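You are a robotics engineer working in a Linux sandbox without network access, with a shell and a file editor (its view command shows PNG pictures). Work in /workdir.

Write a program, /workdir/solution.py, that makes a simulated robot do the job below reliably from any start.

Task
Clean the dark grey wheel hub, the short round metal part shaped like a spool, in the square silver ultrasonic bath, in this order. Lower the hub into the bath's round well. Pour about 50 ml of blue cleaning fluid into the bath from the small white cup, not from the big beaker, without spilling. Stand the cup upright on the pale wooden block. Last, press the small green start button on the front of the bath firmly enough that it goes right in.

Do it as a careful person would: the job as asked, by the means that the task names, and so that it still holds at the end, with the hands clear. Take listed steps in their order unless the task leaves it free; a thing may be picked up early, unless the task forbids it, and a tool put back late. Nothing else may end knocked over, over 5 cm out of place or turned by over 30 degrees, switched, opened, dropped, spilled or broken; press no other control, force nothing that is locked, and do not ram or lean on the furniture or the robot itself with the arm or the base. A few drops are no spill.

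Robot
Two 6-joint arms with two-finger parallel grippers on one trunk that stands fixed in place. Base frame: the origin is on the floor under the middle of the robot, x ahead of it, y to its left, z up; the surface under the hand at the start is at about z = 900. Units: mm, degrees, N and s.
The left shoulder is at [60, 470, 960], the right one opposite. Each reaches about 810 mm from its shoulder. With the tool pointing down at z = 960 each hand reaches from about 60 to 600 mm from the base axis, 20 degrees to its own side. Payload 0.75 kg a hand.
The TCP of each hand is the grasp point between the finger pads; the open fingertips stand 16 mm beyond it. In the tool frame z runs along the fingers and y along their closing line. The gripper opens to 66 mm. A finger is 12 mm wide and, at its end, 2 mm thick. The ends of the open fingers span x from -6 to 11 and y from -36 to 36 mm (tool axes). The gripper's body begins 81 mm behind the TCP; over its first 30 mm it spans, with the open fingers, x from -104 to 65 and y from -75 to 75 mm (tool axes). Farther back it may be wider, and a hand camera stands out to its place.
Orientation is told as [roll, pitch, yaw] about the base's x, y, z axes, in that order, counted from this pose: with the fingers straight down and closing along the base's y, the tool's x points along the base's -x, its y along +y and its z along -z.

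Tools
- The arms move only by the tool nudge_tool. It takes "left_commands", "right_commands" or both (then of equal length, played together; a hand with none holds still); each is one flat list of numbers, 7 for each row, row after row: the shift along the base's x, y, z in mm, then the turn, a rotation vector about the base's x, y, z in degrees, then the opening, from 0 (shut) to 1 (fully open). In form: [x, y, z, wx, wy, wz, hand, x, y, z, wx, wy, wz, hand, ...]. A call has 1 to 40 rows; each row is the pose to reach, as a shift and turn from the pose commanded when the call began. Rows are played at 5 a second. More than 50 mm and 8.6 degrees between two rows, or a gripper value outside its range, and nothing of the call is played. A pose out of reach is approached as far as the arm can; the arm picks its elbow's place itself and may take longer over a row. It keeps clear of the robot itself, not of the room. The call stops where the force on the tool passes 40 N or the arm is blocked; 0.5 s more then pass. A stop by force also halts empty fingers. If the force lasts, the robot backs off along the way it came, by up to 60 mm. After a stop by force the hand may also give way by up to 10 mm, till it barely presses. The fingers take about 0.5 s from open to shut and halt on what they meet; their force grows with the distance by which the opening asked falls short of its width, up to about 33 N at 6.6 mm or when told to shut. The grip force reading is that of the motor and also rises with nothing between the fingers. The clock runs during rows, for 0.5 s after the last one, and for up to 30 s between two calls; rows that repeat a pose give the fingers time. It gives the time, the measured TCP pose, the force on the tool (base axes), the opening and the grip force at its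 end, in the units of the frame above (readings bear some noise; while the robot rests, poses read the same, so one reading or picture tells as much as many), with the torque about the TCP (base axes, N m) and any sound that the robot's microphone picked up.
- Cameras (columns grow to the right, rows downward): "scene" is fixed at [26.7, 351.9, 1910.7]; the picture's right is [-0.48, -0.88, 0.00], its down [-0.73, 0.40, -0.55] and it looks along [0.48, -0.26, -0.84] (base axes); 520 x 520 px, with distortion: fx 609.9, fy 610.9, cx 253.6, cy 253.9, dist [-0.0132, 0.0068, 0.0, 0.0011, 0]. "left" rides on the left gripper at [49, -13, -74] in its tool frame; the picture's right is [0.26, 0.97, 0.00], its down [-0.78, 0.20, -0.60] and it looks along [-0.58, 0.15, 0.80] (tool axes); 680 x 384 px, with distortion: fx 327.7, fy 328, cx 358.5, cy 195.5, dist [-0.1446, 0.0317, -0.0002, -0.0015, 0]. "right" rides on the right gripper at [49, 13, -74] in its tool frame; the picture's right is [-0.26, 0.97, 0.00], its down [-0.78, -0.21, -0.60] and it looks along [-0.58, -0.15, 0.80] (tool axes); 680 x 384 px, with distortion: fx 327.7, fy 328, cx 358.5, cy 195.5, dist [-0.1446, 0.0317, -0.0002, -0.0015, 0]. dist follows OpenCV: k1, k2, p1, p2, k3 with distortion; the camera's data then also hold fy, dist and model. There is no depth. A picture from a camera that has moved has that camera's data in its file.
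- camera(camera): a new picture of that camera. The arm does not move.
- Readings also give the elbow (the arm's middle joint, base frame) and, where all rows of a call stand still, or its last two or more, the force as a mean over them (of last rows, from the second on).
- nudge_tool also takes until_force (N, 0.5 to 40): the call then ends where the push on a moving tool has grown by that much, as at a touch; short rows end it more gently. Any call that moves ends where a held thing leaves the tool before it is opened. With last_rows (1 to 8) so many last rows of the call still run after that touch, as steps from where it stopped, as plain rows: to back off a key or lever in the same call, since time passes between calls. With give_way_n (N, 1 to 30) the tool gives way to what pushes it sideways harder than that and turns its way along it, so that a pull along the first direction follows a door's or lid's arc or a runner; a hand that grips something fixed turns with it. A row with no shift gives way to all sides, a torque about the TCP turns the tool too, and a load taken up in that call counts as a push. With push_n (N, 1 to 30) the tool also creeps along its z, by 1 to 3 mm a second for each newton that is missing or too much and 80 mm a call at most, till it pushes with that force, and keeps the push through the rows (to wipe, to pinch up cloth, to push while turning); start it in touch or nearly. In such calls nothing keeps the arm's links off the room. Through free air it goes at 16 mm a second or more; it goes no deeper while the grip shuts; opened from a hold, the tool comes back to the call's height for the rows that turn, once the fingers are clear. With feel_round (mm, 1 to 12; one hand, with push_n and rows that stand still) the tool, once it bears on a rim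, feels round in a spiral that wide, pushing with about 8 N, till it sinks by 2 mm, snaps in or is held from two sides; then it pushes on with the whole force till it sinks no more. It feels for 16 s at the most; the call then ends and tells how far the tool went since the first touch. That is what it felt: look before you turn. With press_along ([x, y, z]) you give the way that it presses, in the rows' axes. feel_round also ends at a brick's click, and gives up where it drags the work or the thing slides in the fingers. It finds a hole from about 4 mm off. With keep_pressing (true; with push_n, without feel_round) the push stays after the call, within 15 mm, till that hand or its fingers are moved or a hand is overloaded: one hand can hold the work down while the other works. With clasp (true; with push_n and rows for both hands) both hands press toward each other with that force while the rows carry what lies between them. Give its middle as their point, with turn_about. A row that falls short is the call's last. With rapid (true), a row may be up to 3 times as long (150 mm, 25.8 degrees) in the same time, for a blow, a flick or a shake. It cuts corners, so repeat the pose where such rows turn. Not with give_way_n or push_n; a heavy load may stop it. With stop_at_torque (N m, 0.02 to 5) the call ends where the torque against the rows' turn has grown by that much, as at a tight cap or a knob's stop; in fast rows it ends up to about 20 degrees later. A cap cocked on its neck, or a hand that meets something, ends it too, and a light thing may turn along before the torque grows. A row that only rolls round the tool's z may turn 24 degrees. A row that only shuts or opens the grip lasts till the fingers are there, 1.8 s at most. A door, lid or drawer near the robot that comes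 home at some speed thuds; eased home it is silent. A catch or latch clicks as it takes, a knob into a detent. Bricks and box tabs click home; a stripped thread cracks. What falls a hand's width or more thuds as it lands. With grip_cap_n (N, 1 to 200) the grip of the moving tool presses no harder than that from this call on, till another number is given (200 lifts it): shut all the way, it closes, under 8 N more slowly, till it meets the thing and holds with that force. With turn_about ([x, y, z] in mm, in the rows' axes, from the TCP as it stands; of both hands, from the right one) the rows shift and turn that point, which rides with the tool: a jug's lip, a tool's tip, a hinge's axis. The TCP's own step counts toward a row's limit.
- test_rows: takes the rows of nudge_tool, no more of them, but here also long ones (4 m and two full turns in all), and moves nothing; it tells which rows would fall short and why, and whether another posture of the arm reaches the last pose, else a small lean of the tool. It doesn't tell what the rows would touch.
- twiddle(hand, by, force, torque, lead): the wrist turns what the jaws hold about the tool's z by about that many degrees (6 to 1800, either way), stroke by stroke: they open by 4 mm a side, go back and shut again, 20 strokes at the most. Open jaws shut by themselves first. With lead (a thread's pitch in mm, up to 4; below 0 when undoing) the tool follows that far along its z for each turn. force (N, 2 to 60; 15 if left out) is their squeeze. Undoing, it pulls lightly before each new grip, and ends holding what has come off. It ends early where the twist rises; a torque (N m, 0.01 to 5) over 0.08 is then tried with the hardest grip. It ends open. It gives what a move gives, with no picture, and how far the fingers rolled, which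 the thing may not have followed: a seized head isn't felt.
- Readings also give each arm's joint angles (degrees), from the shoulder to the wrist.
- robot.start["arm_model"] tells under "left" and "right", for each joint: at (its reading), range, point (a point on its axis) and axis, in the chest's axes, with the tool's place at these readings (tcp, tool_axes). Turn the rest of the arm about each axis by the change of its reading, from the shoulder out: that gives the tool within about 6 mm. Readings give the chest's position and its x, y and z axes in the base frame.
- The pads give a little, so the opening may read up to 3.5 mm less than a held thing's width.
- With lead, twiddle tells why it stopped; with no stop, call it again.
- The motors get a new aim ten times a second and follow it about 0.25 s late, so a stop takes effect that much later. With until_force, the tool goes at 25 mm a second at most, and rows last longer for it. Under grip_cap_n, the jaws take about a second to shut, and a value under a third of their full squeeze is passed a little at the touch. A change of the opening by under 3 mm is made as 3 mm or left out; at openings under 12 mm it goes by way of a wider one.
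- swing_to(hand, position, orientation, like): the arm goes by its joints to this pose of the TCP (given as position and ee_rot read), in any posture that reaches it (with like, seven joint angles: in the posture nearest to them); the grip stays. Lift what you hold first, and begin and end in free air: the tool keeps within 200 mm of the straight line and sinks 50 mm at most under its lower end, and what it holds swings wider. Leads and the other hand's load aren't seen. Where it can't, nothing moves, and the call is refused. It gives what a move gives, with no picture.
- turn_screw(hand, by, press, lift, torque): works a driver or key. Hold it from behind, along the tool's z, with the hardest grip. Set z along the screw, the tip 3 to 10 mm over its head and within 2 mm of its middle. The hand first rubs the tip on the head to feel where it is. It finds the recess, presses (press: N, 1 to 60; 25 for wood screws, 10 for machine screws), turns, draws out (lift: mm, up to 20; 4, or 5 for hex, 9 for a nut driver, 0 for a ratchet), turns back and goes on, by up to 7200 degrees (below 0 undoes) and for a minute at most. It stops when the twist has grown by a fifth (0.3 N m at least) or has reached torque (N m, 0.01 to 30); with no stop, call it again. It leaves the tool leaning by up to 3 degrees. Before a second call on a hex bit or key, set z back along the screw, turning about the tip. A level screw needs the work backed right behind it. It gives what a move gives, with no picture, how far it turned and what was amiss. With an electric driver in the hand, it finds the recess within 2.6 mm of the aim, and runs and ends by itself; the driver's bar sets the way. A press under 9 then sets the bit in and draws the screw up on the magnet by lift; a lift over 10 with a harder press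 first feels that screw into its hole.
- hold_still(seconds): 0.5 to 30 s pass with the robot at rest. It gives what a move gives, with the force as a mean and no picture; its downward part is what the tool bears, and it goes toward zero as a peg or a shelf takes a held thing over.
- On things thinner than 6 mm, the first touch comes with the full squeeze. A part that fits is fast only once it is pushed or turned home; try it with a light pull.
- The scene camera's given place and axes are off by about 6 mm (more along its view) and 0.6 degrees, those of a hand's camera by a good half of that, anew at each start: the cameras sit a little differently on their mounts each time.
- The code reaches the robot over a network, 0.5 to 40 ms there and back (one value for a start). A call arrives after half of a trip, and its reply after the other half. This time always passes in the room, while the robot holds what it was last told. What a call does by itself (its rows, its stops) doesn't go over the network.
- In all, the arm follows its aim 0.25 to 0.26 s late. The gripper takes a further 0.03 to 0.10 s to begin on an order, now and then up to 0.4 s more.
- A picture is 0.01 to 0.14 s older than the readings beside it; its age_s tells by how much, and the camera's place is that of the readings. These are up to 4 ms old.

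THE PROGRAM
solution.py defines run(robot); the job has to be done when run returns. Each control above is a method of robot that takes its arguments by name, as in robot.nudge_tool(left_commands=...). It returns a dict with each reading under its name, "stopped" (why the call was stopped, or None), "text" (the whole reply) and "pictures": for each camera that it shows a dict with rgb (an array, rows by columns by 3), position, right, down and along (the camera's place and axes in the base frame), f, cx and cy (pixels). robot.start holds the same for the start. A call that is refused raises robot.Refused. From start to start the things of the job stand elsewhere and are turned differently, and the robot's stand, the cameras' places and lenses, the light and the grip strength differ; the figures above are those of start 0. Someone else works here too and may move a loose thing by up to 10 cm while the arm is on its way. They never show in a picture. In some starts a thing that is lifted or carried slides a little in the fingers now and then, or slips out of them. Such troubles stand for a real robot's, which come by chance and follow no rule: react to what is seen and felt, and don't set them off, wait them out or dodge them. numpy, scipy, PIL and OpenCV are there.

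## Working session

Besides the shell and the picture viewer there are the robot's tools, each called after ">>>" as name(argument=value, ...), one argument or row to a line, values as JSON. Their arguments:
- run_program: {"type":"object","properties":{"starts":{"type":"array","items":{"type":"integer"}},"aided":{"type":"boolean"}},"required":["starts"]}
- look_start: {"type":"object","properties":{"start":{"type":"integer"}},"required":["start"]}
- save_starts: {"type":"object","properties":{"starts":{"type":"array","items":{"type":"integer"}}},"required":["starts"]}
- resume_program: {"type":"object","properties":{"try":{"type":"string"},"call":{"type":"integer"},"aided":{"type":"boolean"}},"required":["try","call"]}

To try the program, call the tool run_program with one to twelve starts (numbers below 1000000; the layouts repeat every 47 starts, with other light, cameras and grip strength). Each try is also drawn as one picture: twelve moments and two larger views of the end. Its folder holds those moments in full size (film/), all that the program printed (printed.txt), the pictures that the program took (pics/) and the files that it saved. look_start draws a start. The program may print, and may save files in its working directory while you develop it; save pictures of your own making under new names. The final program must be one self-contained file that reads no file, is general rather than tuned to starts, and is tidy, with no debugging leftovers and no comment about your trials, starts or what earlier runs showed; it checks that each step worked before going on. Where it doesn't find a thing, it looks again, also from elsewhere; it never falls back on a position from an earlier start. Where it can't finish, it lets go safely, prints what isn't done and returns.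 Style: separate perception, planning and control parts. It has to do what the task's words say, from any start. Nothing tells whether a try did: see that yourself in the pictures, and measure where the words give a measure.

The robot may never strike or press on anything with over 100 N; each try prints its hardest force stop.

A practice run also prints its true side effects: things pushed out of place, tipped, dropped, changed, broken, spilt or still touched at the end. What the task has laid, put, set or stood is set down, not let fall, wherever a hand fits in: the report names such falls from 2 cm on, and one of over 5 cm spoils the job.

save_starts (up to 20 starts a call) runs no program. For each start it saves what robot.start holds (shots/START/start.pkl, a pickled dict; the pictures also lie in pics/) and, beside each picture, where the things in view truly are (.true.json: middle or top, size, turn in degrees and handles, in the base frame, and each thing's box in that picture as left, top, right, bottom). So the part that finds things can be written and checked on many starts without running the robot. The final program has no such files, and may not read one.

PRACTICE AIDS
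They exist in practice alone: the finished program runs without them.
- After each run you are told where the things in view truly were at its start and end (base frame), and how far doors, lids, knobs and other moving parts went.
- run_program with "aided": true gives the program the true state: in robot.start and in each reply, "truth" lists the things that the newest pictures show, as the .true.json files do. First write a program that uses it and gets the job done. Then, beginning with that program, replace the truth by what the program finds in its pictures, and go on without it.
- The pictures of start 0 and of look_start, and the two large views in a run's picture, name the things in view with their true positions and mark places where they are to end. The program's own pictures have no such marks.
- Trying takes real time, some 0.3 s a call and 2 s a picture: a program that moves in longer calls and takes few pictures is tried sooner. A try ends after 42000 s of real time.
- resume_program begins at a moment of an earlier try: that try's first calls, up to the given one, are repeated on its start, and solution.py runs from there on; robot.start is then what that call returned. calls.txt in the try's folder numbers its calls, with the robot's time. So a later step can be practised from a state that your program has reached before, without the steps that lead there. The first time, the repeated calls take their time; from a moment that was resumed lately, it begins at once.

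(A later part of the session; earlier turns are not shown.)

```bash
cd /workdir; cat src/e_job.py
```

```text
# ----------------------------------------------------------------------------
# Control: looking
# ----------------------------------------------------------------------------

LOOSE_AREA, BATH_AREA = np.array([(170.0, -475.0), (660.0, 475.0)]), np.array([(450.0, -500.0), (830.0, 500.0)])
WATCH_SPREAD, MOUNT_SEEN = (50, 50, 3, 1, 1, 20), 0.85


def area_of(shape, flank):
    """Where on the bench a thing is sought; the small things toward the working arm's side."""
    return BATH_AREA if shape is BATH else LOOSE_AREA + [0.0, 145.0 * flank]


class HandCamera:
    def __init__(self, robot, arm, things):
        self.robot, self.arm, self.things = robot, arm, things
        view = View(robot.start["pictures"][arm.side])
        self.mount, self.mount_support = arm.home.inverse() @ view.pose, SEEN
        self.adjust(view, arm.home)

    def adjust(self, view, tool):
        """Corrects the camera's place on the hand, till a picture has clearly borne it out."""
        if self.mount_support < MOUNT_SEEN and self.arm.width > FULL_OPENING - 1:
            fingers = locate_fingers(view, tool)
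            say("MOUNT", self.arm.side, round(fingers.support, 2)) if fingers.support < MOUNT_SEEN else None  # DEV
            if fingers.support > self.mount_support:
                self.mount, self.mount_support = fingers.pose.inverse() @ view.pose, fingers.support
                view.pose = tool @ self.mount

    def view(self, over_cup=False):
        """A new picture; the fingers are masked unless the cup's mouth lies in front of them."""
        reply, tool = self.robot.camera(camera=self.arm.side), self.arm.tool
        view = View(reply["pictures"][self.arm.side])
        view.pose = tool @ self.mount
        self.adjust(view, tool)
        if not over_cup:
            hide_fingers(view, tool, self.arm.width)
        dev_pic(self.arm, self.arm.side, reply, view, "")  # DEV
        return view


class Eyes(HandCamera):
    """The working hand's camera; each look at a standing thing also corrects the arm's readings."""

    def __init__(self, robot, arm, things):
        super().__init__(robot, arm, things)
        self.offsets = {}

    def look(self, shape, around=130.0, height=BENCH_Z, least_in_view=0.25):
        """Finds a standing thing near where it was last seen; tells whether it is there."""
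        believed = self.things[shape].upright(shape.pivot)
        view = self.view(over_cup=shape is CUP and length(believed.at - self.arm.tool.at) < 70)
        sighting = locate(view, shape, self.things, believed.shifted(UP * (height - believed.at[2])), around, HAND_SPREAD)
        dev_fit(shape, sighting)  # DEV
        doubtful = sighting.in_view < 0.7 and length((sighting.pose.at - believed.at)[:2]) > 30
        if sighting.support < (WELL_SEEN if doubtful else SEEN) or sighting.in_view < least_in_view:
            return False
        if shape is CUP: print("  fluid", measure_fluid(view, sighting.pose))  # DEV
        calibration, seen = self.arm.calibration, self.arm.tool.inverse() @ sighting.pose
        noise = np.hypot([0.6, 0.6, 1.0 + length(seen.at) / 60], sighting.doubt[[4, 3, 2]])
        calibration.learn(self.arm.q, seen, height, noise)
        pose = self.arm.tool @ seen
        self.things[shape] = pose.upright(shape.pivot) if pose.lean > 2.0 else pose
        self.offsets[shape] = calibration.offsets
        print("     offsets", calibration.offsets.round(1), "now", pose.at.round(1), round(pose.lean, 1), "doubt", sighting.doubt.round(1))  # DEV
        return True

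    def recall(self, shape):
        """Goes back to the corrections that held where this thing was last looked at."""
        self.arm.calibration.offsets = self.offsets[shape]

    def held(self, shape, grip):
        """The tool in the frame of the thing that it holds, or None if that is unclear, and the picture."""
        view = self.view(over_cup=shape is CUP)
        sighting = locate_held(view, shape, self.arm.tool, grip)
        dev_fit(shape, sighting, "held")  # DEV
        return sighting.pose.inverse() @ self.arm.tool if sighting.support > SEEN else None, view


class Watch(HandCamera):
    """The idle hand's camera, which stands still and tells whether things have been moved."""

    def __init__(self, robot, arm, things):
        super().__init__(robot, arm, things)
        self.noted = {}

    def park(self):
        """Turns the camera to the bath and the block, and the bench round them."""
        kinematics, offsets = self.arm.kinematics, np.arange(-90, 91, 30)
        groups = [self.things[shape].place(lattice(offsets, offsets, heights))
                  for shape, heights in ((BATH, (40, 140)), (BLOCK, (20, 100))) if shape in self.things]
        self.arm.swing(kinematics.inverse(plan_watch(kinematics, self.view(), self.mount, groups)))
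        self.noted = {}

    def note(self, shape):
        """Keeps where this camera is as judged by a thing that the working hand has just looked at."""
        view, believed = self.view(), self.things[shape].upright(shape.pivot)
        yaws = [bearing_of(believed.axes[:, 0]) + turned for turned in (-5, 0, 5)]
        sighting = locate(view, shape, self.things, believed, 70.0, (50, 50, 20, 3, 3, 6), yaws)
        dev_fit(shape, sighting, "note")  # DEV
        self.noted.pop(shape, None)
        if sighting.support > SEEN:
            self.noted[shape] = believed @ sighting.pose.inverse() @ view.pose, sighting.support

    def view_by(self, shape, hidden):
        view = self.view()
        view.pose = self.noted[shape][0]
        for points in hidden:
            view.hide(points)
        dev_pose(view)  # DEV
        return view

    def moved(self, shape, hidden):
        """Tells whether a noted thing now stands elsewhere, and takes up its new place."""
        if shape not in self.noted:
            return False
        view, believed, support = self.view_by(shape, hidden), self.things[shape].upright(shape.pivot), self.noted[shape][1]
        sighting = refine(view, shape, believed, WATCH_SPREAD, 4)
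        dev_fit(shape, sighting, "check")  # DEV
        if sighting.support < 0.85 * support:
            found = search(view, shape, self.things, believed.at[:2] - 120, believed.at[:2] + 120, [BENCH_Z], WATCH_SPREAD)
            dev_fit(shape, found, "search")  # DEV
            if found.support > max(sighting.support + 0.1, SEEN) and found.in_view > 0.3:
                sighting = found
        if sighting.support < SEEN or length((sighting.pose.at - believed.at)[:2]) < 6:
            return False
        self.things[shape] = standing(*sighting.pose.at[:2], believed.at[2], bearing_of(sighting.pose.axes[:, 0]))
        return True

    def sees_cup_on_block(self):
        if BLOCK not in self.noted:
            return False
        sighting = refine(self.view_by(BLOCK, []), CUP, self.things[CUP].upright(), (15, 15, 3, 2, 2, 1), 8)
        dev_fit(CUP, sighting, "stands")  # DEV
        return sighting.support > SEEN and on_block(self.things[BLOCK], sighting.pose)


def on_block(block, cup):
    x, y, z = block.upright(BLOCK.pivot).local(cup.at)
    return cup.lean < 8 and abs(z - BLOCK_HEIGHT) < 12 and np.all(np.abs([x, y]) < BLOCK_HALF - 12)


# ----------------------------------------------------------------------------
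# Control: the steps of the job
# ----------------------------------------------------------------------------

DOSE, DOSE_SHORTFALL = 50.0, 12.0
POUR_RATE, POUR_MARGIN = 35.0, 16.0
BRISK = 3.0
HUB_FORCE, CUP_FORCE = 200.0, 16.0
FIRM_PINCH, LEAST_PINCH = 7.8, 6.0  # mm of the bearing between the fingers
BEARING_FLATS = 29.8  # the opening reads less than this where the fingers lie flat on the bearing
PRESS_DEPTH, PRESS_STEP = 7.0, 5.0  # the button clicks early; one step more takes it right in
MOST_CUP_TURN = 10.0  # a cup that turns farther in the fingers as it is lifted is taken anew
DOWNWARD_VIEWS, ROLLED_VIEWS, WELL_VIEWS = (5, 15, -5, 25, 35), (45, 55, 65, 75, 35), (20, 25, 30)  # tilts of the hand


def required(plan, what):
    if plan is None:
        raise Setback("there is no way to " + what)
    return plan


class Job:
    def __init__(self, robot):
        self.robot, self.things, self.surveys = robot, {}, []
        self.assign(Arm(robot, "left"), Arm(robot, "right"))
        self.held = self.grip = self.grip_width = self.clear_spot = None
        self.full = self.volume = self.ending = None

    def assign(self, working, watching):
        self.arm, self.kinematics = working, working.kinematics
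        self.eyes, self.watch = Eyes(self.robot, working, self.things), Watch(self.robot, watching, self.things)
        self.side = self.kinematics.flank  # to which side of the arm's plane the hand swings when it holds the cup

    def hand_over(self):
        """Lets the other arm work if that is nearer to the bath; tells whether it is."""
        other, bath = self.watch.arm, self.things.get(BATH)
        if not bath or other.kinematics.distance(bath.at) >= self.kinematics.distance(bath.at):
            return False
        self.step_aside()
        self.assign(other, self.arm)
        self.survey([BATH, BEAKER, CUP, HUB, BLOCK])
        return True

    def step_aside(self):
        aside = self.kinematics.swung(self.arm.home, 45.0 * self.kinematics.flank)
        if length(self.arm.tool.at - self.arm.home.at) > 5:
            self.arm.travel(aside, HUB_TRAVEL_Z)
        else:
            self.arm.swing(self.kinematics.inverse(aside))

    # Finding things

    def survey(self, shapes):
        """Finds things roughly with the scene camera, with the arm out of its sight lines."""
        self.step_aside()
        reply = self.robot.camera(camera="scene")
        view = View(reply["pictures"]["scene"])
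        self.surveys.append(view)
        dev_pic(self.arm, "scene", reply, view, "")  # DEV
        for shape in shapes:
            sighting = search(view, shape, self.things, *area_of(shape, self.kinematics.flank), [BENCH_Z], SCENE_SPREAD)
            dev_fit(shape, sighting)  # DEV
            self.things.pop(shape, None)
            if sighting.support > SEEN:
                self.things[shape] = sighting.pose

    def turn_to(self, point, distance, tilts, side=0):
        """Brings the hand's camera to see a point; tells whether there is a way to."""
        pose = plan_view(self.kinematics, self.eyes.mount, self.things, point, distance, tilts, side)
        if pose:
            self.arm.travel(pose, TRAVEL_Z)
        return pose is not None

    def sweep(self, shape):
        """Seeks a thing all over the bench with the hand's camera."""
        (low, high), sightings = area_of(shape, self.kinematics.flank), []
        for share in (0.75, 0.5, 0.25):
            point = np.array([(low[0] + high[0]) / 2, low[1] + share * (high[1] - low[1]), BENCH_Z])
            if self.turn_to(point, 380, DOWNWARD_VIEWS):
                corners, heights = np.clip([point[:2] - 260, point[:2] + 260], low, high), BENCH_Z + np.array([0, -18, 18])
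                sightings.append(search(self.eyes.view(), shape, self.things, *corners, heights, HAND_SPREAD))
                dev_fit(shape, sightings[-1], "sweep")  # DEV
        if sightings and best_seen(sightings).support > SEEN:
            self.things[shape] = best_seen(sightings).pose

    def visit(self, shape, distance, side=0, height=BENCH_Z):
        """Looks at a thing from close by; tells whether it is there."""
        point = self.things[shape].place(shape.pivot * 0.7)
        turned = side and self.turn_to(point, distance, ROLLED_VIEWS, side) or self.turn_to(point, distance, DOWNWARD_VIEWS)
        return turned and self.eyes.look(shape, height=height)

    def find(self, shape, distance, side=0):
        """Visits a thing; if it is not where it was, seeks it from above and then all over the bench."""
        for seek in (None, lambda: self.survey([shape]), lambda: self.sweep(shape)):
            if seek:
                seek()
            if shape in self.things and self.visit(shape, distance, side):
                return
        raise Setback("the %s is nowhere to be seen" % shape.name)

    def confirm(self, shape):
        """Looks at the thing that the hand is closing in on; it must not have gone from its place."""
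        former = self.things[shape]
        if not self.eyes.look(shape, around=20.0) or length((self.things[shape].at - former.at)[:2]) > 12:
            raise Setback("the %s is no longer where it was" % shape.name)

    def in_the_way(self):
        """What the working hand and its load hide from the watching camera."""
        tool = self.arm.tool
        return [hand_points(tool, self.arm.width), (tool @ self.grip.inverse()).place(CUP_BODY if self.held is CUP else HUB_BODY)]

    # Taking and letting go

    def lift(self, shape, width):
        """Lifts the thing that the fingers have shut on."""
        arm = self.arm
        print("width", arm.width, arm.reply[arm.side + "_grasp_force"])  # DEV
        if abs(arm.width - width) > 5:
            raise Setback("the fingers have missed the " + shape.name)
        self.held, self.grip, self.grip_width = shape, self.things.pop(shape).inverse() @ arm.tool, arm.width
        self.note_clear_spot()
        arm.move(arm.tool.shifted(30 * UP), pace=0.6)
        self.check_grip()

    def note_clear_spot(self):
        """Keeps the place under the held thing, and the hand's heading, in case it has to be set down."""
        tool = self.arm.tool
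        self.clear_spot = np.r_[(tool @ self.grip.inverse()).at[:2], BENCH_Z], bearing_of(tool.axes[:, 2])

    def check_grip(self):
        """Sees how the held thing sits now; if the picture is unclear, the fingers must not have felt it slide."""
        if self.arm.width < 20:
            raise Setback("the %s has slipped out" % self.held.name)
        grip, view = self.eyes.held(self.held, self.grip)
        if grip:
            self.grip, self.grip_width = grip, self.arm.width
        elif abs(self.arm.width - self.grip_width) > 1.0:
            raise Setback("the %s has slid in the fingers" % self.held.name)
        print("     grip", self.grip.at.round(1), "tilt %.1f" % (180 - self.grip.lean), "width", self.arm.width, "t", self.arm.reply["t"], "pinch", pinched_height(self.grip))  # DEV
        return view

    def release(self, opening):
        """The motion that lets go of the thing where it stands."""
        self.things[self.held], self.held = self.arm.tool @ self.grip.inverse(), None
        return Motion(self.arm).relax().fingers(opening, 1)

    def let_go(self):
        """Sets down what the hand still holds on the last clear spot, and draws the hand back."""
        arm = self.arm
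        if self.held and arm.width > 20:
            self.eyes.recall(self.held)
            spot, heading = self.clear_spot
            for _ in range(2):
                arm.travel(turned_to(self.grip, heading).shifted(spot + 25 * UP), HUB_TRAVEL_Z, within=3.0)
                self.grip = self.eyes.held(self.held, self.grip)[0] or self.grip
            arm.lower(turned_to(self.grip, heading).shifted(spot))
            arm.perform(self.release(FULL_OPENING), free=False)
        self.held = None
        motion = Motion(arm).fingers(FULL_OPENING, 1)
        arm.perform(motion.through(withdrawn(self.kinematics, arm.tool)) if arm.tool.at[2] < TRAVEL_Z else motion)

    # The steps

    def look_round(self):
        self.survey([BATH, BEAKER, CUP, HUB, BLOCK])
        self.hand_over()
        self.find(BATH, 400)
        if self.hand_over():
            self.find(BATH, 400)
        if not self.succeeds(lambda: self.find(BEAKER, 280)):
            self.things.pop(BEAKER, None)
        self.watch.park()

    def take_hub(self, tilt):
        arm, things = self.arm, self.things
        self.find(HUB, 220)
        if not (CUP in things and self.eyes.look(CUP, around=30.0, least_in_view=0.5)):
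            self.find(CUP, 260)
            self.find(HUB, 220)
        heading = required(plan_hub_grip(self.kinematics, things, tilt), "reach the hub")
        arm.move(backed(on(things[HUB], hub_grip(heading, tilt)), 45, 15), within=3.0)
        self.confirm(HUB)
        self.pinch_bearing(hub_grip(heading, tilt))
        skew = np.interp(arm.width, (FLAT_WIDTH, SKEW_WIDTH), (0.0, MOST_SKEW))
        for turned in (skew, -skew):
            if arm.width > FLAT_WIDTH + 0.6:
                self.pinch_bearing(hub_grip(heading + turned, tilt))
        self.lift(HUB, 2 * BEARING_RADIUS - 1)
        self.check_pinch()

    def pinch_bearing(self, grip):
        """Sets the fingertips down on the hub's shoulder, as deep beside the bearing as they go, and shuts them."""
        arm, things = self.arm, self.things
        opened = Motion(arm).relax().fingers(HUB_OPENING, 2).through(backed(arm.tool, 0, 6))
        arm.move(backed(on(things[HUB], grip), 0, 15), within=1.5, after=opened)
        self.confirm(HUB)
        for _ in range(5):
            arm.move(backed(on(things[HUB], grip), 0, 7), within=1.3)
            arm.move(backed(on(things[HUB], grip), 0, -2.5), free=False)
            self.confirm(HUB)
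            print("  off", (about_z(-bearing_of(grip.axes[:, 2])) @ (arm.tool.at - on(things[HUB], grip).at)).round(1), "pinch", pinched_height(things[HUB].inverse() @ arm.tool))  # DEV
            if pinched_height(things[HUB].inverse() @ arm.tool) > FIRM_PINCH:
                break
        arm.grip(HUB_FORCE)
        say("  closed on", arm.width)  # DEV

    def check_pinch(self):
        if pinched_height(self.grip) < LEAST_PINCH:
            raise Setback("the hub sits badly in the fingers")

    def way_into_well(self, grip):
        return required(plan_well(self.kinematics, self.things[BATH], grip, self.side)[1], "reach into the well")

    def lower_hub(self):
        arm, things = self.arm, self.things
        if BATH not in things:
            self.find(BATH, 400)
        if self.sees_hub_in_well():
            return
        if CUP in things:
            self.side = (plan_cup_grip(self.kinematics, things, self.side) or (0, self.side))[1]
        if not (self.turn_to(things[BATH].place([-50.0, 0.0, 90.0]), 260, WELL_VIEWS) and self.eyes.look(BATH)):
            self.find(BATH, 400)
        self.watch.note(BATH)
        self.take_hub(required(plan_hub_tilt(self.kinematics, things[BATH], self.side), "reach into the well"))
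        self.eyes.recall(BATH)
        low_way = plan_low_carry(self.kinematics, things, arm.tool, self.grip) if {CUP, BEAKER} <= set(things) else []
        print("  low way", [p.at.round(0) for p in low_way])  # DEV
        if low_way:
            arm.move(*low_way)
            self.note_clear_spot()
            self.check_grip()
            self.check_pinch()
        for _ in range(3):
            arm.travel(self.way_into_well(self.grip)[0], HUB_TRAVEL_Z, pace=1.8)
            self.check_grip()
            if not self.watch.moved(BATH, self.in_the_way()):
                break
        way = self.way_into_well(self.grip)
        arm.move(*way[:-1], pace=0.8, slack=20.0)
        if not arm.lower(way[-1]):
            arm.move(*way[-2::-1], pace=0.8, slack=20.0)
            raise Setback("the well's floor does not bear the hub")
        self.check_grip()
        arm.perform(self.release(HUB_OPENING + 4), free=False)
        arm.move(*way[-2:1:-1], way[0], pace=0.8, slack=20.0)
        arm.opening = FULL_OPENING
        if not self.sees_hub_in_well():
            raise Setback("the hub is not to be seen in the well")

    def sees_hub_in_well(self):
        """Looks for the hub standing in the well and, failing that, from above for it lying there."""
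        floor = self.things[BATH].upright().shifted(WELL_FLOOR_Z * UP)
        if length(self.things.setdefault(HUB, floor).at - floor.at) > BATH_HALF:
            return False
        if any(self.visit(HUB, distance, side, floor.at[2]) for distance, side in ((240, self.side), (260, 0))):
            return length(self.things[HUB].at - floor.at) < WELL_FLOOR_RADIUS
        self.survey([HUB])
        lying = HUB not in self.things and new_in_well(self.surveys[0], self.surveys[-1], self.things[BATH])
        if lying:
            self.things[HUB] = lying.shifted((2 * HUB_RADIUS - HUB_TOP_Z) * UP)
        return bool(lying)

    def take_cup(self):
        arm, things = self.arm, self.things
        self.find(BLOCK, 220, self.side)
        self.watch.note(BLOCK)
        self.find(BATH, 260, self.side)
        self.watch.note(BATH)
        self.find(CUP, 200, self.side)
        heading, self.side = required(plan_cup_grip(self.kinematics, things, self.side), "reach the cup")
        grip = cup_grip(heading)
        required(plan_ending(self.kinematics, things, grip, self.side), "reach the block and the button")
        arm.travel(backed(on(things[CUP], grip), 20, 70), TRAVEL_Z, within=3.0)
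        self.confirm(CUP)
        for back, up, within in ((50, 20, 2.0), (30, 0, 1.2), (0, 0, 1.2)):
            arm.move(backed(on(things[CUP], grip), back, up), within=within, pace=0.5)
            self.confirm(CUP)
            print("  off", (backed(on(things[CUP], grip), back, up).local(arm.tool.at)).round(1))  # DEV
        arm.grip(CUP_FORCE)
        self.lift(CUP, 2 * CUP_FOOT_RADIUS + 2)

    def gauge(self):
        """Measures the fluid in the held cup."""
        view = self.check_grip()
        self.volume = required(measure_fluid(view, self.arm.tool @ self.grip.inverse()), "see the fluid")
        print("  fluid", round(self.volume, 1), "cup lean", round((self.arm.tool @ self.grip.inverse()).lean, 1), dev_true("cup", "tilt"))  # DEV

    def aim_pour(self):
        """Brings the cup over the well; gives the pour."""
        arm, kinematics = self.arm, self.kinematics
        self.eyes.recall(BATH)
        for _ in range(3):
            first, last = tilt_keeping(self.volume), tilt_leaving((self.full or self.volume) - DOSE)
            tilts = [first - POUR_MARGIN, first - 3, (first + last) / 2, last + 1]
            pour = required(plan_pour(kinematics, self.things, self.grip, self.side, tilts), "pour into the well")
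            arm.travel(before_pour(kinematics, pour), TRAVEL_Z, pace=0.9)
            self.gauge()
            slid = length(self.grip.at - pour.grip.at) + abs(self.grip.lean - pour.grip.lean)
            if not self.watch.moved(BATH, self.in_the_way()) and slid < 5:
                break
        self.plan_ending()
        return pour

    def plan_ending(self):
        """Plans beforehand what follows the pour, so that the filled bath is started without delay."""
        self.watch.moved(BLOCK, self.in_the_way())
        self.ending = required(plan_ending(self.kinematics, self.things, self.grip, self.side), "reach the block and the button")

    def stand_poses(self):
        return stand_poses(self.kinematics, self.grip, self.ending.spot, self.ending.heading)

    def tip(self, pour):
        """Tips the cup till it keeps just what is to stay in it, rights it and carries it over the block."""
        arm = self.arm
        arm.move(replace(pour, grip=self.grip).tool(tilt_keeping(self.volume) - POUR_MARGIN), within=3.0, pace=0.5, slack=35.0)
        self.check_grip()
        print("  cup lean", round((self.arm.tool @ self.grip.inverse()).lean, 1), dev_true("cup", "tilt"))  # DEV
        if not self.stand_poses():
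            self.plan_ending()
        pour, last = Pour(arm.tool, self.grip, self.side), tilt_leaving(self.full - DOSE)
        say("POUR t", arm.reply["t"], "V %.1f last %.1f" % (self.volume, last))  # DEV
        last = dev_last(tilt_keeping(self.volume) - POUR_MARGIN, last)  # DEV
        motion = Motion(arm).relax().roll(pour.tool(last), POUR_RATE).hold(3).roll(pour.tool(last - POUR_MARGIN), 50.0)
        over = self.stand_poses()[0]
        lifted, bent = after_pour(self.kinematics, pour, min(arm.wary_bend + 3, self.kinematics.bend(over)))
        motion.straight(lifted, BRISK).hold(2).straight(bent, BRISK)
        self.eyes.recall(BLOCK)
        arm.move(*route(self.kinematics, motion.tool, over, TRAVEL_Z), pace=BRISK, slack=TRAVEL_SLACK, after=motion)

    def pour(self):
        self.take_cup()
        if abs(self.grip.lean - cup_grip(0.0).lean) > MOST_CUP_TURN:
            self.let_go()
            self.take_cup()
        self.gauge()
        dev_checkpoint(self, "pour")  # DEV
        pour = self.aim_pour()
        self.full = self.full or self.volume
        for _ in range(3):
            self.tip(pour)
            self.gauge()
            say("LEFT %.1f poured %.1f" % (self.volume, self.full - self.volume), "t", self.arm.reply["t"])  # DEV
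            if DEV_DRY: return  # DEV
            if self.full - self.volume > DOSE - DOSE_SHORTFALL or self.volume < 5:
                return
            self.eyes.recall(BATH)
            self.arm.travel(before_pour(self.kinematics, replace(pour, grip=self.grip)), TRAVEL_Z, pace=2.0)
            if self.watch.moved(BATH, self.in_the_way()):
                pour = self.aim_pour()
        raise Setback("too little has been poured")

    def stand_cup(self):
        arm, kinematics = self.arm, self.kinematics
        if not self.held:
            self.take_cup()
        for _ in range(4):
            poses = not self.watch.moved(BLOCK, self.in_the_way()) and self.stand_poses()
            if poses and length((arm.tool.at - poses[0].at)[:2]) < 25:
                break
            self.plan_ending()
            self.eyes.recall(BLOCK)
            arm.travel(self.stand_poses()[0], TRAVEL_Z)
            self.check_grip()
        else:
            raise Setback("the cup does not come over the block")
        if not arm.lower(poses[1], pace=1.0):
            raise Setback("the block does not bear the cup")
        arm.move(withdrawn(kinematics, arm.tool), pace=1.5, slack=30.0, after=self.release(FULL_OPENING))
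        self.eyes.recall(BATH)
        arm.travel(before_button(self.things[BATH].upright(), self.ending.press), TRAVEL_Z - 30, pace=BRISK)
        if not self.watch.sees_cup_on_block() and not (self.visit(CUP, 220, 0, BENCH_Z + BLOCK_HEIGHT)
                                                       and on_block(self.things[BLOCK], self.things[CUP])):
            raise Setback("the cup is not seen standing on the block")
        arm.clicked = False

    def press_button(self):
        arm, things, axes = self.arm, self.things, self.ending.press
        if arm.clicked:
            return
        if BATH not in things:
            self.find(BATH, 400)
        for _ in range(3):
            ready = before_button(things[BATH].upright(), axes)
            if length(arm.tool.at - ready.at) > 25:
                arm.travel(ready, TRAVEL_Z)
            if not self.eyes.look(BATH, around=20.0):
                self.find(BATH, 400)
                axes = required(plan_press(self.kinematics, things)[1], "reach the button")
            elif length(arm.tool.at - before_button(things[BATH], axes).at) < 30:
                break
        else:
            raise Setback("the button is not to be seen")
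        bath = things[BATH]
        further = PRESS_STEP * bath.axes[:, 0]
        motion = Motion(arm).fingers(0.0, 1).through(press_pose(bath, axes, -14.0))
        arm.perform(motion.through(press_pose(bath, axes, PRESS_DEPTH), pace=0.6), free=False, grip_cap_n=200.0)
        for _ in range(3):
            say("PRESS", _, bath.local(arm.tool.at).round(1) - bath.local(press_pose(bath, axes).at).round(1), arm.clicked, arm.reply[arm.side + "_force"], "t", arm.reply["t"])  # DEV
            if arm.clicked:
                break
            arm.perform(Motion(arm).push(further), free=False)
        back = before_button(bath, axes)
        arm.perform(Motion(arm).push(further).through(back, backed(back, 0, 70), pace=2.0))
        if not arm.clicked:
            raise Setback("the button has not clicked")

    def succeeds(self, action):
        try:
            action()
        except Exception as setback:  # whatever has gone wrong, the hand still has to let go safely
            print("Setback:", setback)
            say("SETBACK", self.arm.reply["t"], setback)  # DEV
            return False
        return True

    def attempt(self, step, tries):
        """Tries a step till it works; after a setback the hand lets go and draws back."""
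        for _ in range(tries):
            if self.succeeds(step):
                return True
            if not any(self.succeeds(self.let_go) for _ in range(3)):
                break
        return False


def run(robot):
    job = Job(robot)
    steps = [("find the bath", job.look_round, 2), ("lower the hub into the well", job.lower_hub, 5),
             ("pour the fluid", job.pour, 4), ("stand the cup on the block", job.stand_cup, 2),
             ("press the start button", job.press_button, 3)]
    for done, (_, step, tries) in enumerate(steps):
        if not job.attempt(step, tries):
            print("Not done:", "; ".join(name for name, _, _ in steps[done:]))
            say("NOT DONE", steps[done][0])  # DEV
            return
    print("Done: hub in the well, %.0f ml poured, cup on the block, start button pressed." % (job.full - job.volume))
    say("DONE t", job.arm.reply["t"])  # DEV
```

```bash
cd /workdir; cat src/d_control.py; cat dev/devlib.py; cat dev/dry.py
```

```text
# ----------------------------------------------------------------------------
# Control: the arm
# ----------------------------------------------------------------------------

ROW_SHIFT, ROW_JOINT_TURNS = 18.0, np.array([4.0, 3.0, 4.0, 6.0, 4.0, 9.0])  # for each row, at a pace of 1
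PLAIN_ROW, MOST_ROW_TURN, ROWS_A_CALL = (49.0, 8.4), 23.0, 40
STRETCHED_PACE = 1.6
JOINT_FRICTION = np.array([0.12, 0.7, 0.5, 0.25, 0.22, 0.22])  # degrees by which a joint trails its command
MOST_SAG = np.array([1.0, 5.0, 4.0, 2.5, 3.0, 2.5])


class Setback(Exception):
    """A step has gone wrong; a new attempt may mend that."""


def friction_share(bend):
    """How large friction reads as a force at this bend of the elbow, against its peak at 20 degrees."""
    ratio = math.sin(math.radians(bend / 2)) / math.sin(math.radians(10.0))
    return 2 * ratio / (1 + ratio ** 2)


def eased(count, depth):
    """Shares of a way for so many rows, slower at both ends."""
    shares = np.linspace(0, 1, 1 + count)
    return shares - depth * np.sin(2 * np.pi * shares) / (2 * np.pi)


class Motion:
    """Rows of joint commands to be played in one go; each leads the wanted angles by the joints' friction and sag."""

    def __init__(self, arm):
        self.arm, self.kinematics = arm, arm.kinematics
        self.q, self.lead, self.opening = arm.q, arm.command - arm.q, arm.opening
        self.senses, self.rows = np.zeros(6), []

    @property
    def offsets(self):
        return self.arm.calibration.offsets

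    @property
    def tool(self):
        return self.kinematics.forward(self.q + self.offsets)

    def path(self, poses):
        path = [self.q + self.offsets]
        for pose in poses:
            path += self.kinematics.way(path[-1], pose)
        return np.array(path) - self.offsets

    def hold(self, rows):
        self.rows += [np.r_[self.q + self.lead, self.opening]] * rows
        return self

    def fingers(self, opening, rows=0):
        self.opening = opening
        return self.hold(rows)

    def relax(self):
        """Takes back the lead, so that the joints press on nothing."""
        self.lead, self.senses = self.arm.sag, np.zeros(6)
        return self.hold(1)

    def push(self, shift):
        """Shifts the command further into what the tool touches."""
        command = self.q + self.lead
        self.lead = self.kinematics.way(command, self.kinematics.forward(command).shifted(shift))[-1] - self.q
        return self.hold(2)

    def step(self, before, q, least):
        arm, moving = self.arm, np.abs(q - before) > least
        self.q, self.senses = q, np.where(moving, np.sign(q - before), self.senses)
        self.lead = np.where(moving, arm.sag + self.senses * arm.friction, self.lead)
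        if moving[1] != moving[2] and q[2] - self.kinematics.crank < arm.wary_bend:
            busy, idle = (1, 2) if moving[1] else (2, 1)
            self.lead[idle], self.senses[idle] = arm.sag[idle] + 0.3 * self.senses[busy] * arm.friction[idle], 0.0
        self.hold(1)

    def along(self, path, pace=1.0, slack=15.0):
        for number, leg in enumerate(self.kinematics.legs(path, slack, self.arm.wary_bend)):
            self.hold(2 if number else 0)
            shifts, turns = self.kinematics.strides(leg)
            rows = np.c_[shifts / ROW_SHIFT, np.abs(np.diff(leg, axis=0)) / ROW_JOINT_TURNS].max(1) + 1e-6
            stretched = np.minimum(leg[1:, 2], leg[:-1, 2]) - self.kinematics.crank < self.arm.wary_bend
            marks = np.r_[0.0, np.cumsum(rows / np.where(stretched, min(pace, STRETCHED_PACE), pace))]
            for count in itertools.count(1 + int(max(marks[-1], turns.sum() / MOST_ROW_TURN))):
                angles = resampled(leg, marks, marks[-1] * eased(count, 0.4 if pace < 2 else 0.6))
                if self.kinematics.strides(angles)[1].max() < MOST_ROW_TURN:
                    break
            for before, q in zip(angles, angles[1:]):
                self.step(before, q, 0.05 / len(angles))
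        return self

    def through(self, *poses, pace=1.0, slack=15.0):
        return self.along(self.path(poses), pace, slack)

    def straight(self, q, pace):
        """Turns all joints evenly to these angles."""
        return self.along(np.linspace(self.q, q - self.offsets, 12), pace)

    def roll(self, pose, rate):
        """Turns the last joint alone to where this pose has it, at so many degrees a second."""
        change = np.eye(6)[5] * (self.kinematics.inverse(pose) - self.offsets - self.q)
        angles = self.q + eased(1 + int(5 * length(change) / rate), 0.5)[:, None] * change
        for before, q in zip(angles, angles[1:]):
            self.step(before, q, 1e-6)
        return self


class Arm:
    """Brings one arm's joints to wanted readings, and learns their friction and sag as it goes."""

    def __init__(self, robot, side):
        self.robot, self.side = robot, side
        self.kinematics = Kinematics(robot.start, side)
        self.calibration = Calibration(self.kinematics)
        self.take(robot.start)
        self.command, self.opening, self.home = self.q, FULL_OPENING, self.tool
        self.sag, self.friction, self.senses = np.zeros(6), JOINT_FRICTION.copy(), np.zeros(6)
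        self.false_forces, self.clicked = [], False

    def take(self, reply):
        self.reply, self.width = reply, reply[self.side + "_width"]
        self.q = self.kinematics.read(reply[self.side + "_joint angles"])

    @property
    def tool(self):
        return self.kinematics.forward(self.q + self.calibration.offsets)

    @property
    def wary_bend(self):
        """The elbow's bend below which the joints' friction may read as a force that stops the arm."""
        peak = np.percentile(self.false_forces, 85) if len(self.false_forces) > 3 else 45.0
        return max((bend for bend in range(20, 70) if peak * friction_share(bend) > 35.0), default=0)

    def within_limits(self, commands):
        return np.clip(commands, self.kinematics.limits[:, 0] + 6, self.kinematics.limits[:, 1] - 6)

    def swing(self, command):
        """Goes to a joint command in a way that makes the commanded pose known exactly."""
        self.command = self.within_limits(command)
        pose, like = self.kinematics.forward(self.command), np.zeros(7)
        like[JOINTS] = self.command * self.kinematics.senses
        angles = Rotation.from_matrix(pose.axes @ TOOL_DOWN).as_euler("xyz", degrees=True)
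        try:
            self.take(self.robot.swing_to(hand=self.side, position=pose.at.tolist(), orientation=angles.tolist(),
                                          like=like.tolist()))
        except self.robot.Refused as refusal:
            self.command = self.q
            raise Setback("the arm cannot swing there: %s" % refusal)
        dev_move(self, [self.command])  # DEV

    def play(self, rows, **options):
        """Plays rows of joint commands and openings; tells whether all of them ran."""
        commands = self.within_limits(rows[:, :6])
        poses = [self.kinematics.forward(q) for q in [self.command, *commands]]
        if np.any(self.kinematics.strides([self.command, *commands]).max(1) > PLAIN_ROW):
            options["rapid"] = True
        flat = np.ravel([np.r_[pose.at - poses[0].at, turn_vector(pose.axes @ poses[0].axes.T), opening / FULL_OPENING]
                         for pose, opening in zip(poses[1:], rows[:, 6])])
        try:
            self.take(self.robot.nudge_tool(**{self.side + "_commands": flat.tolist()}, **options))
        except self.robot.Refused as refusal:
            raise Setback("a move was refused: %s" % refusal)
        self.command, self.opening = commands[-1], rows[-1, 6]
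        self.clicked = self.clicked or "click" in str(self.reply.get("heard"))
        dev_move(self, commands)  # DEV
        return not self.reply["stopped"] and not any("out of reach" in key for key in self.reply)

    def perform(self, motion, free=True, **options):
        """Plays a motion and tells whether it ran to its end; a slip or a real obstacle is a setback."""
        start, rows = self.q, np.array(motion.hold(1).rows)
        for part in np.array_split(rows, -(-len(rows) // ROWS_A_CALL)):
            if not self.play(part, **options):
                reason = self.reply["stopped"] or "a pose is out of reach"
                self.swing(self.q + self.sag)
                if "left the tool" in reason or self.reply["stopped"] or self.q[2] - self.kinematics.crank > 65:
                    raise Setback(reason)
                self.false_forces = [max(self.false_forces + [40.0]) + 4] * 20
                return False
        if free:
            self.learn(motion, short=np.abs(self.q - start).max() < 6)
        return True

    def learn(self, motion, short):
        """What a joint trails by in free air is its sag plus its friction; a short move back tells the two apart.

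        Near full reach the elbow comes to rest anywhere within some degrees, which tells nothing.
        """
        senses, bend = motion.senses, self.q[2] - self.kinematics.crank
        lead = self.command - (self.q if bend > EASY_BEND - 5 else self.kinematics.with_elbow(self.q, motion.q[2]))
        surplus = senses * (lead - self.sag) - self.friction
        friction = self.friction + 0.35 * surplus * (short & (senses * self.senses < 0))
        self.friction = np.clip(friction, 0.4 * JOINT_FRICTION, 2.0 * JOINT_FRICTION)
        self.sag = np.clip(np.where(senses != 0, lead - senses * self.friction, self.sag), -MOST_SAG, MOST_SAG)
        self.senses = np.where(senses != 0, senses, self.senses)
        if senses[1] * senses[2] < 0 and bend < 100:
            self.false_forces.append(length(self.reply[self.side + "_force"]) / friction_share(bend))

    def follow(self, path, pace=1.0, slack=15.0, free=True, after=None):
        """Leads the joints along a path, at once after another motion if one is given; takes it up again after a stop."""
        stalls = 0
        for _ in range(10):
            before = self.tool
            if self.perform((after or Motion(self)).along(path, pace, slack), free):
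                return
            stalls = stalls + 1 if length(self.tool.at - before.at) < 5 else 0
            if stalls > 3:
                break
            nearest = np.abs(path - self.q)[:, :5].sum(1).argmin()
            path, after = np.vstack([self.q, path[min(nearest + 1, len(path) - 1):]]), None
        raise Setback("the arm is blocked")

    def move(self, *poses, within=None, pace=1.0, slack=15.0, free=True, after=None):
        """Moves the tool through poses and, if asked, homes in till it is within some mm of the last."""
        path = (after or Motion(self)).path(poses)
        self.follow(path, pace, slack, free, after)
        goal = self.kinematics.forward(path[-1] + self.calibration.offsets)
        dev_err(self, goal, 0)  # DEV
        for _ in range(6 if within else 0):
            tool = self.tool
            if max(length(goal.at - tool.at), 1.5 * length(turn_vector(goal.axes @ tool.axes.T))) < within:
                break
            self.follow(np.array([self.q, path[-1]]))
            dev_err(self, goal, _ + 1)  # DEV

    def travel(self, pose, height, within=None, pace=1.3):
        """Moves the tool to a pose by way of a safe height."""
        self.move(*route(self.kinematics, self.tool, pose, height), within=within, pace=pace, slack=TRAVEL_SLACK)

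    def lower(self, pose, pace=0.6):
        """Leads the tool below a pose till it stays behind; tells whether it is borne at about the pose's height."""
        above = np.inf
        for depth in (10.0, 18.0, 26.0):
            self.move(pose.shifted(-depth * UP), pace=pace, slack=25.0, free=False)
            before, above = above, self.tool.at[2] - pose.at[2]
            print("  lower", depth, (self.tool.at - pose.at).round(1), self.reply["t"])  # DEV
            if abs(above) < 4.0 or before - above < 2.5 or above + depth > 22.0:
                return above < 20.0
        return False

    def grip(self, force):
        """Shuts the fingers on a thing; a light grip takes longer."""
        self.perform(Motion(self).fingers(0.0, 3 if force > 30 else 7), grip_cap_n=force)
import pickle
np.set_printoptions(linewidth=220, suppress=True)
DEVLOG = []
NAMES={'hub':'wheel hub with a proud bearing','cup':'degreaser cup','beaker':'beaker of cleaning fluid','block':'pine offcut','bath':'ultrasonic bath'}
def dev_move(arm, part):
    r = arm.reply
    DEVLOG.append(dict(kind='move', side=arm.side, cmd=np.array(part), q=arm.q, sag=arm.sag.copy(), friction=arm.friction.copy(), offsets=arm.calibration.offsets.copy(), opening=arm.opening,
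                       reply={k: v for k, v in r.items() if k not in ('pictures', 'text', 'truth', 'arm_model')}))
    odd = {k: v for k, v in r.items() if 'reach' in k or 'sound' in k or (k == 'stopped' and v)}
    if odd: print('  !!', r['t'], odd)
def dev_err(arm, goal, n):
    t = arm.tool
    DEVLOG.append(dict(kind='err', n=n, dp=t.at - goal.at, dr=turn_vector(t.axes @ goal.axes.T), at=goal.at))
    if DEV_VERBOSE: print('   mv%d' % n, goal.at.round(0), 'err', (t.at - goal.at).round(1), turn_vector(t.axes @ goal.axes.T).round(1), 'lead', (arm.command - arm.q).round(1), 'F', arm.reply.get(arm.side + '_mean force'), 'w', arm.width)
def dev_pic(arm, camera, reply, view, tag):
    pic = dict(reply['pictures'][camera]); pic['rgb'] = cv2.imencode('.png', np.asarray(pic['rgb'], np.uint8))[1]
    DEVLOG.append(dict(kind='pic', camera=camera, pic=pic, q=arm.q, offsets=arm.calibration.offsets.copy(), width=arm.width, t=arm.reply['t'], tag=tag,
                       pose=(view.pose.at, view.pose.axes), tool=(arm.tool.at, arm.tool.axes), truth=reply.get('truth'), fits=[]))
def dev_fit(shape, sighting, note=''):
    pics = [e for e in DEVLOG if e['kind'] == 'pic']; e = pics[-1]
    e['fits'].append((shape.name, sighting.pose.at, sighting.pose.axes, sighting.support, sighting.in_view, note))
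    T = {t['name']: t for t in e['truth'] or []}; t = T.get(NAMES[shape.name]); err = ''
    if t: err = 'true %s err %s' % (t['centre'], (sighting.pose.at - [*t['centre'][:2], t['foot_top_z'][0]]).round(0))
    print(' p%d %s %s %s at %s lean %.1f sup %.2f view %.2f %s' % (len(pics) - 1, e['camera'], shape.name, note, sighting.pose.at.round(1), sighting.pose.lean, sighting.support, sighting.in_view, err))
def dev_dump():
    pickle.dump(DEVLOG, open('log.pkl', 'wb'))
DEV_VERBOSE = False
class Counted:
    def __init__(s, robot): s._r = robot; s.calls = 0
    def __getattr__(s, name):
        a = getattr(s._r, name)
        if name in ('start', 'Refused'): return a
        def call(*x, **k):
            s.calls += 1
            return a(*x, **k)
        return call
def dev_plain(v):
    if isinstance(v, Pose): return ('__pose', v.at, v.axes)
    return v
def dev_checkpoint(job, name):
    def arm(a): return dict(vars={k: v for k, v in vars(a).items() if k not in ('robot', 'kinematics', 'calibration', 'reply')}, kin=vars(a.kinematics), cal={k: v for k, v in vars(a.calibration).items() if k != 'kinematics'}, reply={k: v for k, v in a.reply.items() if k not in ('pictures', 'truth')})
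    def plain(d): return {k: dev_plain(v) for k, v in d.items() if isinstance(v, (Pose, int, float, bool, str, np.ndarray, np.generic, type(None)))}
    state = dict(arm=arm(job.arm), other=arm(job.other), eyes=plain(vars(job.eyes)), job=plain(vars(job)), things={s.name: dev_plain(p) for s, p in job.things.items()}, calls=job.arm.robot.calls)
    pickle.dump(state, open('ckpt_%s.pkl' % name, 'wb')); print('CHECKPOINT', name, 'call', job.arm.robot.calls, 't', job.arm.reply['t'])
def dev_restore(robot, blob):
    import base64
    st = pickle.loads(base64.b64decode(blob))
    def un(v): return Pose(v[1], v[2]) if isinstance(v, tuple) and v and v[0] == '__pose' else v
    def make(cls, d):
        o = cls.__new__(cls); vars(o).update({k: un(v) for k, v in d.items()}); return o
    def arm(d):
        k = make(Kinematics, d['kin']); return make(Arm, dict(d['vars'], robot=robot, kinematics=k, calibration=make(Calibration, dict(d['cal'], kinematics=k)), reply=d['reply']))
    a = arm(st['arm']); shapes = {s.name: s for s in (HUB, CUP, BEAKER, BLOCK, BATH)}; things = {shapes[n]: un(p) for n, p in st['things'].items()}
    eyes = make(Eyes, dict(st['eyes'], robot=robot, arm=a, things=things)); robot.calls = st['calls']
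    return make(Job, dict(st['job'], arm=a, other=arm(st['other']), kinematics=a.kinematics, eyes=eyes, things=things))
import builtins
DEV_OUT = open('out.txt', 'w')
def say(*a):
    builtins.print(*a); builtins.print(*a, file=DEV_OUT, flush=True)
def print(*a):
    builtins.print(*a, file=DEV_OUT, flush=True)
DEV_DRY = False
def dev_last(start, last): return start + 3 if DEV_DRY else last
def dev_pose(view): [e for e in DEVLOG if e['kind'] == 'pic'][-1]['pose'] = (view.pose.at, view.pose.axes)
def dev_checkpoint(job, name): print('CHECKPOINT', name, 'call', job.robot.calls, 't', job.arm.reply['t'])
def dev_true(name, key):
    e = [e for e in DEVLOG if e['kind'] == 'pic'][-1]
    return 'true', {t['name']: t for t in e['truth'] or []}.get(NAMES[name], {}).get(key)
DEV_DRY = True
```

```bash
cd /workdir; cat src/a_head.py; grep -n "def press_pose" -B3 -A60 src/c_plan.py
```

```text
"""Cleans the wheel hub in the ultrasonic bath.

The hub is lowered into the well, 50 ml are poured in from the cup, the cup is
stood on the wooden block and the start button is pressed.

Parts: geometry, perception (outline models fitted to pictures), planning
(kinematics, clearance, choice of hand poses), control (arm motion, the steps).
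Units are mm, degrees, N, s and ml; everything is in the robot's base frame.
"""
import itertools
import math
from dataclasses import dataclass, replace

import cv2
import numpy as np
from scipy.ndimage import map_coordinates
from scipy.spatial.transform import Rotation

# ----------------------------------------------------------------------------
# Geometry
# ----------------------------------------------------------------------------

BENCH_Z = 900.0
UP = np.array([0.0, 0.0, 1.0])
TOOL_DOWN = np.diag([-1.0, 1.0, -1.0])

HUB_RADIUS, HUB_SHOULDER_Z, HUB_TOP_Z, BEARING_RADIUS = 34.0, 45.0, 55.0, 16.0
CUP_FOOT_RADIUS, CUP_RIM_RADIUS, CUP_HEIGHT = 28.2, 34.0, 70.0
CUP_WALL, CUP_FLOOR = 1.5, 2.0
BEAKER_FOOT_RADIUS, BEAKER_RIM_RADIUS, BEAKER_HEIGHT = 43.0, 48.0, 130.0
BLOCK_HALF, BLOCK_HEIGHT = np.array([70.0, 45.0]), 34.0
BATH_HALF, BATH_TOP_Z, BATH_HEIGHT, PANEL_X = 100.0, 138.3, 142.0, -105.0
WELL_RADIUS, WELL_FLOOR_RADIUS, WELL_FLOOR_Z = 87.7, 82.0, 74.3
BUTTON, BUTTON_RADIUS = np.array([-113.0, -65.0, 35.0]), 9.8
DISPLAY_Y, DISPLAY_Z = (-4.4, 65.8), (22.5, 50.7)


def lattice(xs, ys, zs):
    return np.array([(x, y, z) for x in xs for y in ys for z in zs], float)


def turn(vector):
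    """The rotation matrix of a rotation vector in degrees."""
    return Rotation.from_rotvec(np.asarray(vector, float), degrees=True).as_matrix()


def turn_vector(matrix):
    return Rotation.from_matrix(matrix).as_rotvec(degrees=True)


def about_y(angle):
    c, s = math.cos(math.radians(angle)), math.sin(math.radians(angle))
    return np.array([[c, 0.0, s], [0.0, 1.0, 0.0], [-s, 0.0, c]])


def about_z(angle):
    c, s = math.cos(math.radians(angle)), math.sin(math.radians(angle))
    return np.array([[c, -s, 0.0], [s, c, 0.0], [0.0, 0.0, 1.0]])


def bearing_of(vector):
    """The angle of a vector's horizontal part against the base's x."""
    return math.degrees(math.atan2(vector[1], vector[0]))


def length(vector):
    return float(np.linalg.norm(vector))


def unit(vectors):
    vectors = np.asarray(vectors, float)
    return vectors / np.maximum(np.linalg.norm(vectors, axis=-1, keepdims=True), 1e-9)


def turn_between(start, end):
    """The least rotation that takes one direction to another."""
    axis = np.cross(start, end)
    return turn(unit(axis) * math.degrees(math.atan2(length(axis), np.dot(start, end))))


@dataclass(frozen=True, eq=False)
class Pose:
    at: np.ndarray
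    axes: np.ndarray

    def __matmul__(self, other):
        return Pose(self.place(other.at), self.axes @ other.axes)

    def inverse(self):
        return Pose(-self.axes.T @ self.at, self.axes.T)

    def place(self, points):
        """Points of this pose's own frame in the outer frame."""
        return np.asarray(points, float) @ self.axes.T + self.at

    def local(self, points):
        return (np.asarray(points, float) - self.at) @ self.axes

    def shifted(self, shift):
        return Pose(self.at + shift, self.axes)

    def nudged(self, six, pivot):
        """Shifted by six[:3] and turned by six[3:] about a point of its own frame."""
        axes = turn(six[3:]) @ self.axes
        return Pose(self.place(pivot) + six[:3] - axes @ pivot, axes)

    def upright(self, pivot=(0.0, 0.0, 0.0)):
        """The same pose with its lean taken out, about a point of its own frame."""
        axes = turn_between(self.axes[:, 2], UP) @ self.axes
        return Pose(self.place(pivot) - axes @ pivot, axes)

    @property
    def lean(self):
        return math.degrees(math.acos(np.clip(self.axes[2, 2], -1, 1)))


def standing(x, y, z=BENCH_Z, yaw=0.0):
    return Pose(np.array([x, y, z], float), about_z(yaw))


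523-    return max(options, default=(None, None))
524-
525-
526:def press_pose(bath, axes, depth=0.0):
527-    """The tool with the shut fingertips' foremost corner on the middle of the button, or so much deeper."""
528-    return Pose(bath.place(BUTTON + [depth, 0, 0]) - axes @ [FINGER_TIP_X[0], 0, FINGER_TIP_Z], axes)
529-
530-
531-def before_button(bath, axes):
532-    return press_pose(bath, axes, -45.0).shifted(30 * UP)
533-
534-
535-def plan_press(kinematics, things):
536-    """The merit and the tool's axes for pressing the button."""
537-    bath, options = things[BATH].upright(), []
538-    for tilt, swing in itertools.product((56, 50, 44), (0, -12, 12, -22, 22, -30, 30, -36, 36, -44, 44)):
539-        axes = aim(bearing_of(bath.axes[:, 0]) + swing, tilt)
540-        pressing, way = press_pose(bath, axes), [before_button(bath, axes).shifted(up * UP) for up in (0, 35, 70)]
541-        values = [merit(kinematics, way, FULL_OPENING, things), merit(kinematics, [pressing], 0.0, things, [BATH])]
542-        if None not in values and gaps(BATH, bath, pressing.place(HAND_BODY)).min() > 9:
543-            options.append((min(values) - 0.15 * abs(swing) + 0.3 * (tilt - 56), swing, axes))
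544-    return max(options, key=lambda option: option[0], default=(None, None, None))[::2]
545-
546-
547-@dataclass(frozen=True, eq=False)
548-class Ending:
549-    """Where on the block the cup is stood, in which heading of the hand, and the tool's axes at the button."""
550-    spot: np.ndarray
551-    heading: float
552-    press: np.ndarray
553-
554-
555-def plan_ending(kinematics, things, grip, side):
556-    """Picks among the spots that bear the cup's whole foot one that leaves room to press the button."""
557-    block, options = things[BLOCK].upright(BLOCK.pivot), []
558-    for x, y in ((0, 0), (-17, 0), (17, 0), (0, -8), (0, 8), (-32, -7), (-32, 7), (32, -7), (32, 7)):
559-        spot = block.place([x, y, BLOCK_HEIGHT])
560-        standing_value, heading = plan_stand(kinematics, things, grip, side, spot)
561-        if heading is not None:
562-            pressing_value, press = plan_press(kinematics, {**things, CUP: standing(*spot)})
563-            if press is not None:
564-                options.append((standing_value + pressing_value - 0.15 * abs(x) - 0.4 * abs(y), Ending(spot, heading, press)))
565-    return best_of(options)
566-
567-
568-def plan_watch(kinematics, view, mount, points):
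569-    """A pose for the idle hand, out of the working arm's way, in which its camera sees most of these groups of points."""
570-    inward, options = -kinematics.flank, []
571-    places = [230, 40 * inward, 270], [330, 20 * inward, 300]
572-    for place, heading, pitch in itertools.product(places, range(50, 101, 5), range(110, 141, 5)):
573-        along = about_z(inward * heading) @ about_y(pitch) @ UP
574-        right = unit(np.cross(UP, along))
575-        view.pose = Pose(kinematics.shoulder + place, np.c_[right, np.cross(along, right), along])
576-        tool = view.pose @ mount.inverse()
577-        shares = [view.shows(view.project(group)).mean() for group in points]
578-        options.append((min(shares) + sum(shares) if kinematics.spare(tool) > 0 else None, tool))
579-    return best_of(options)
```

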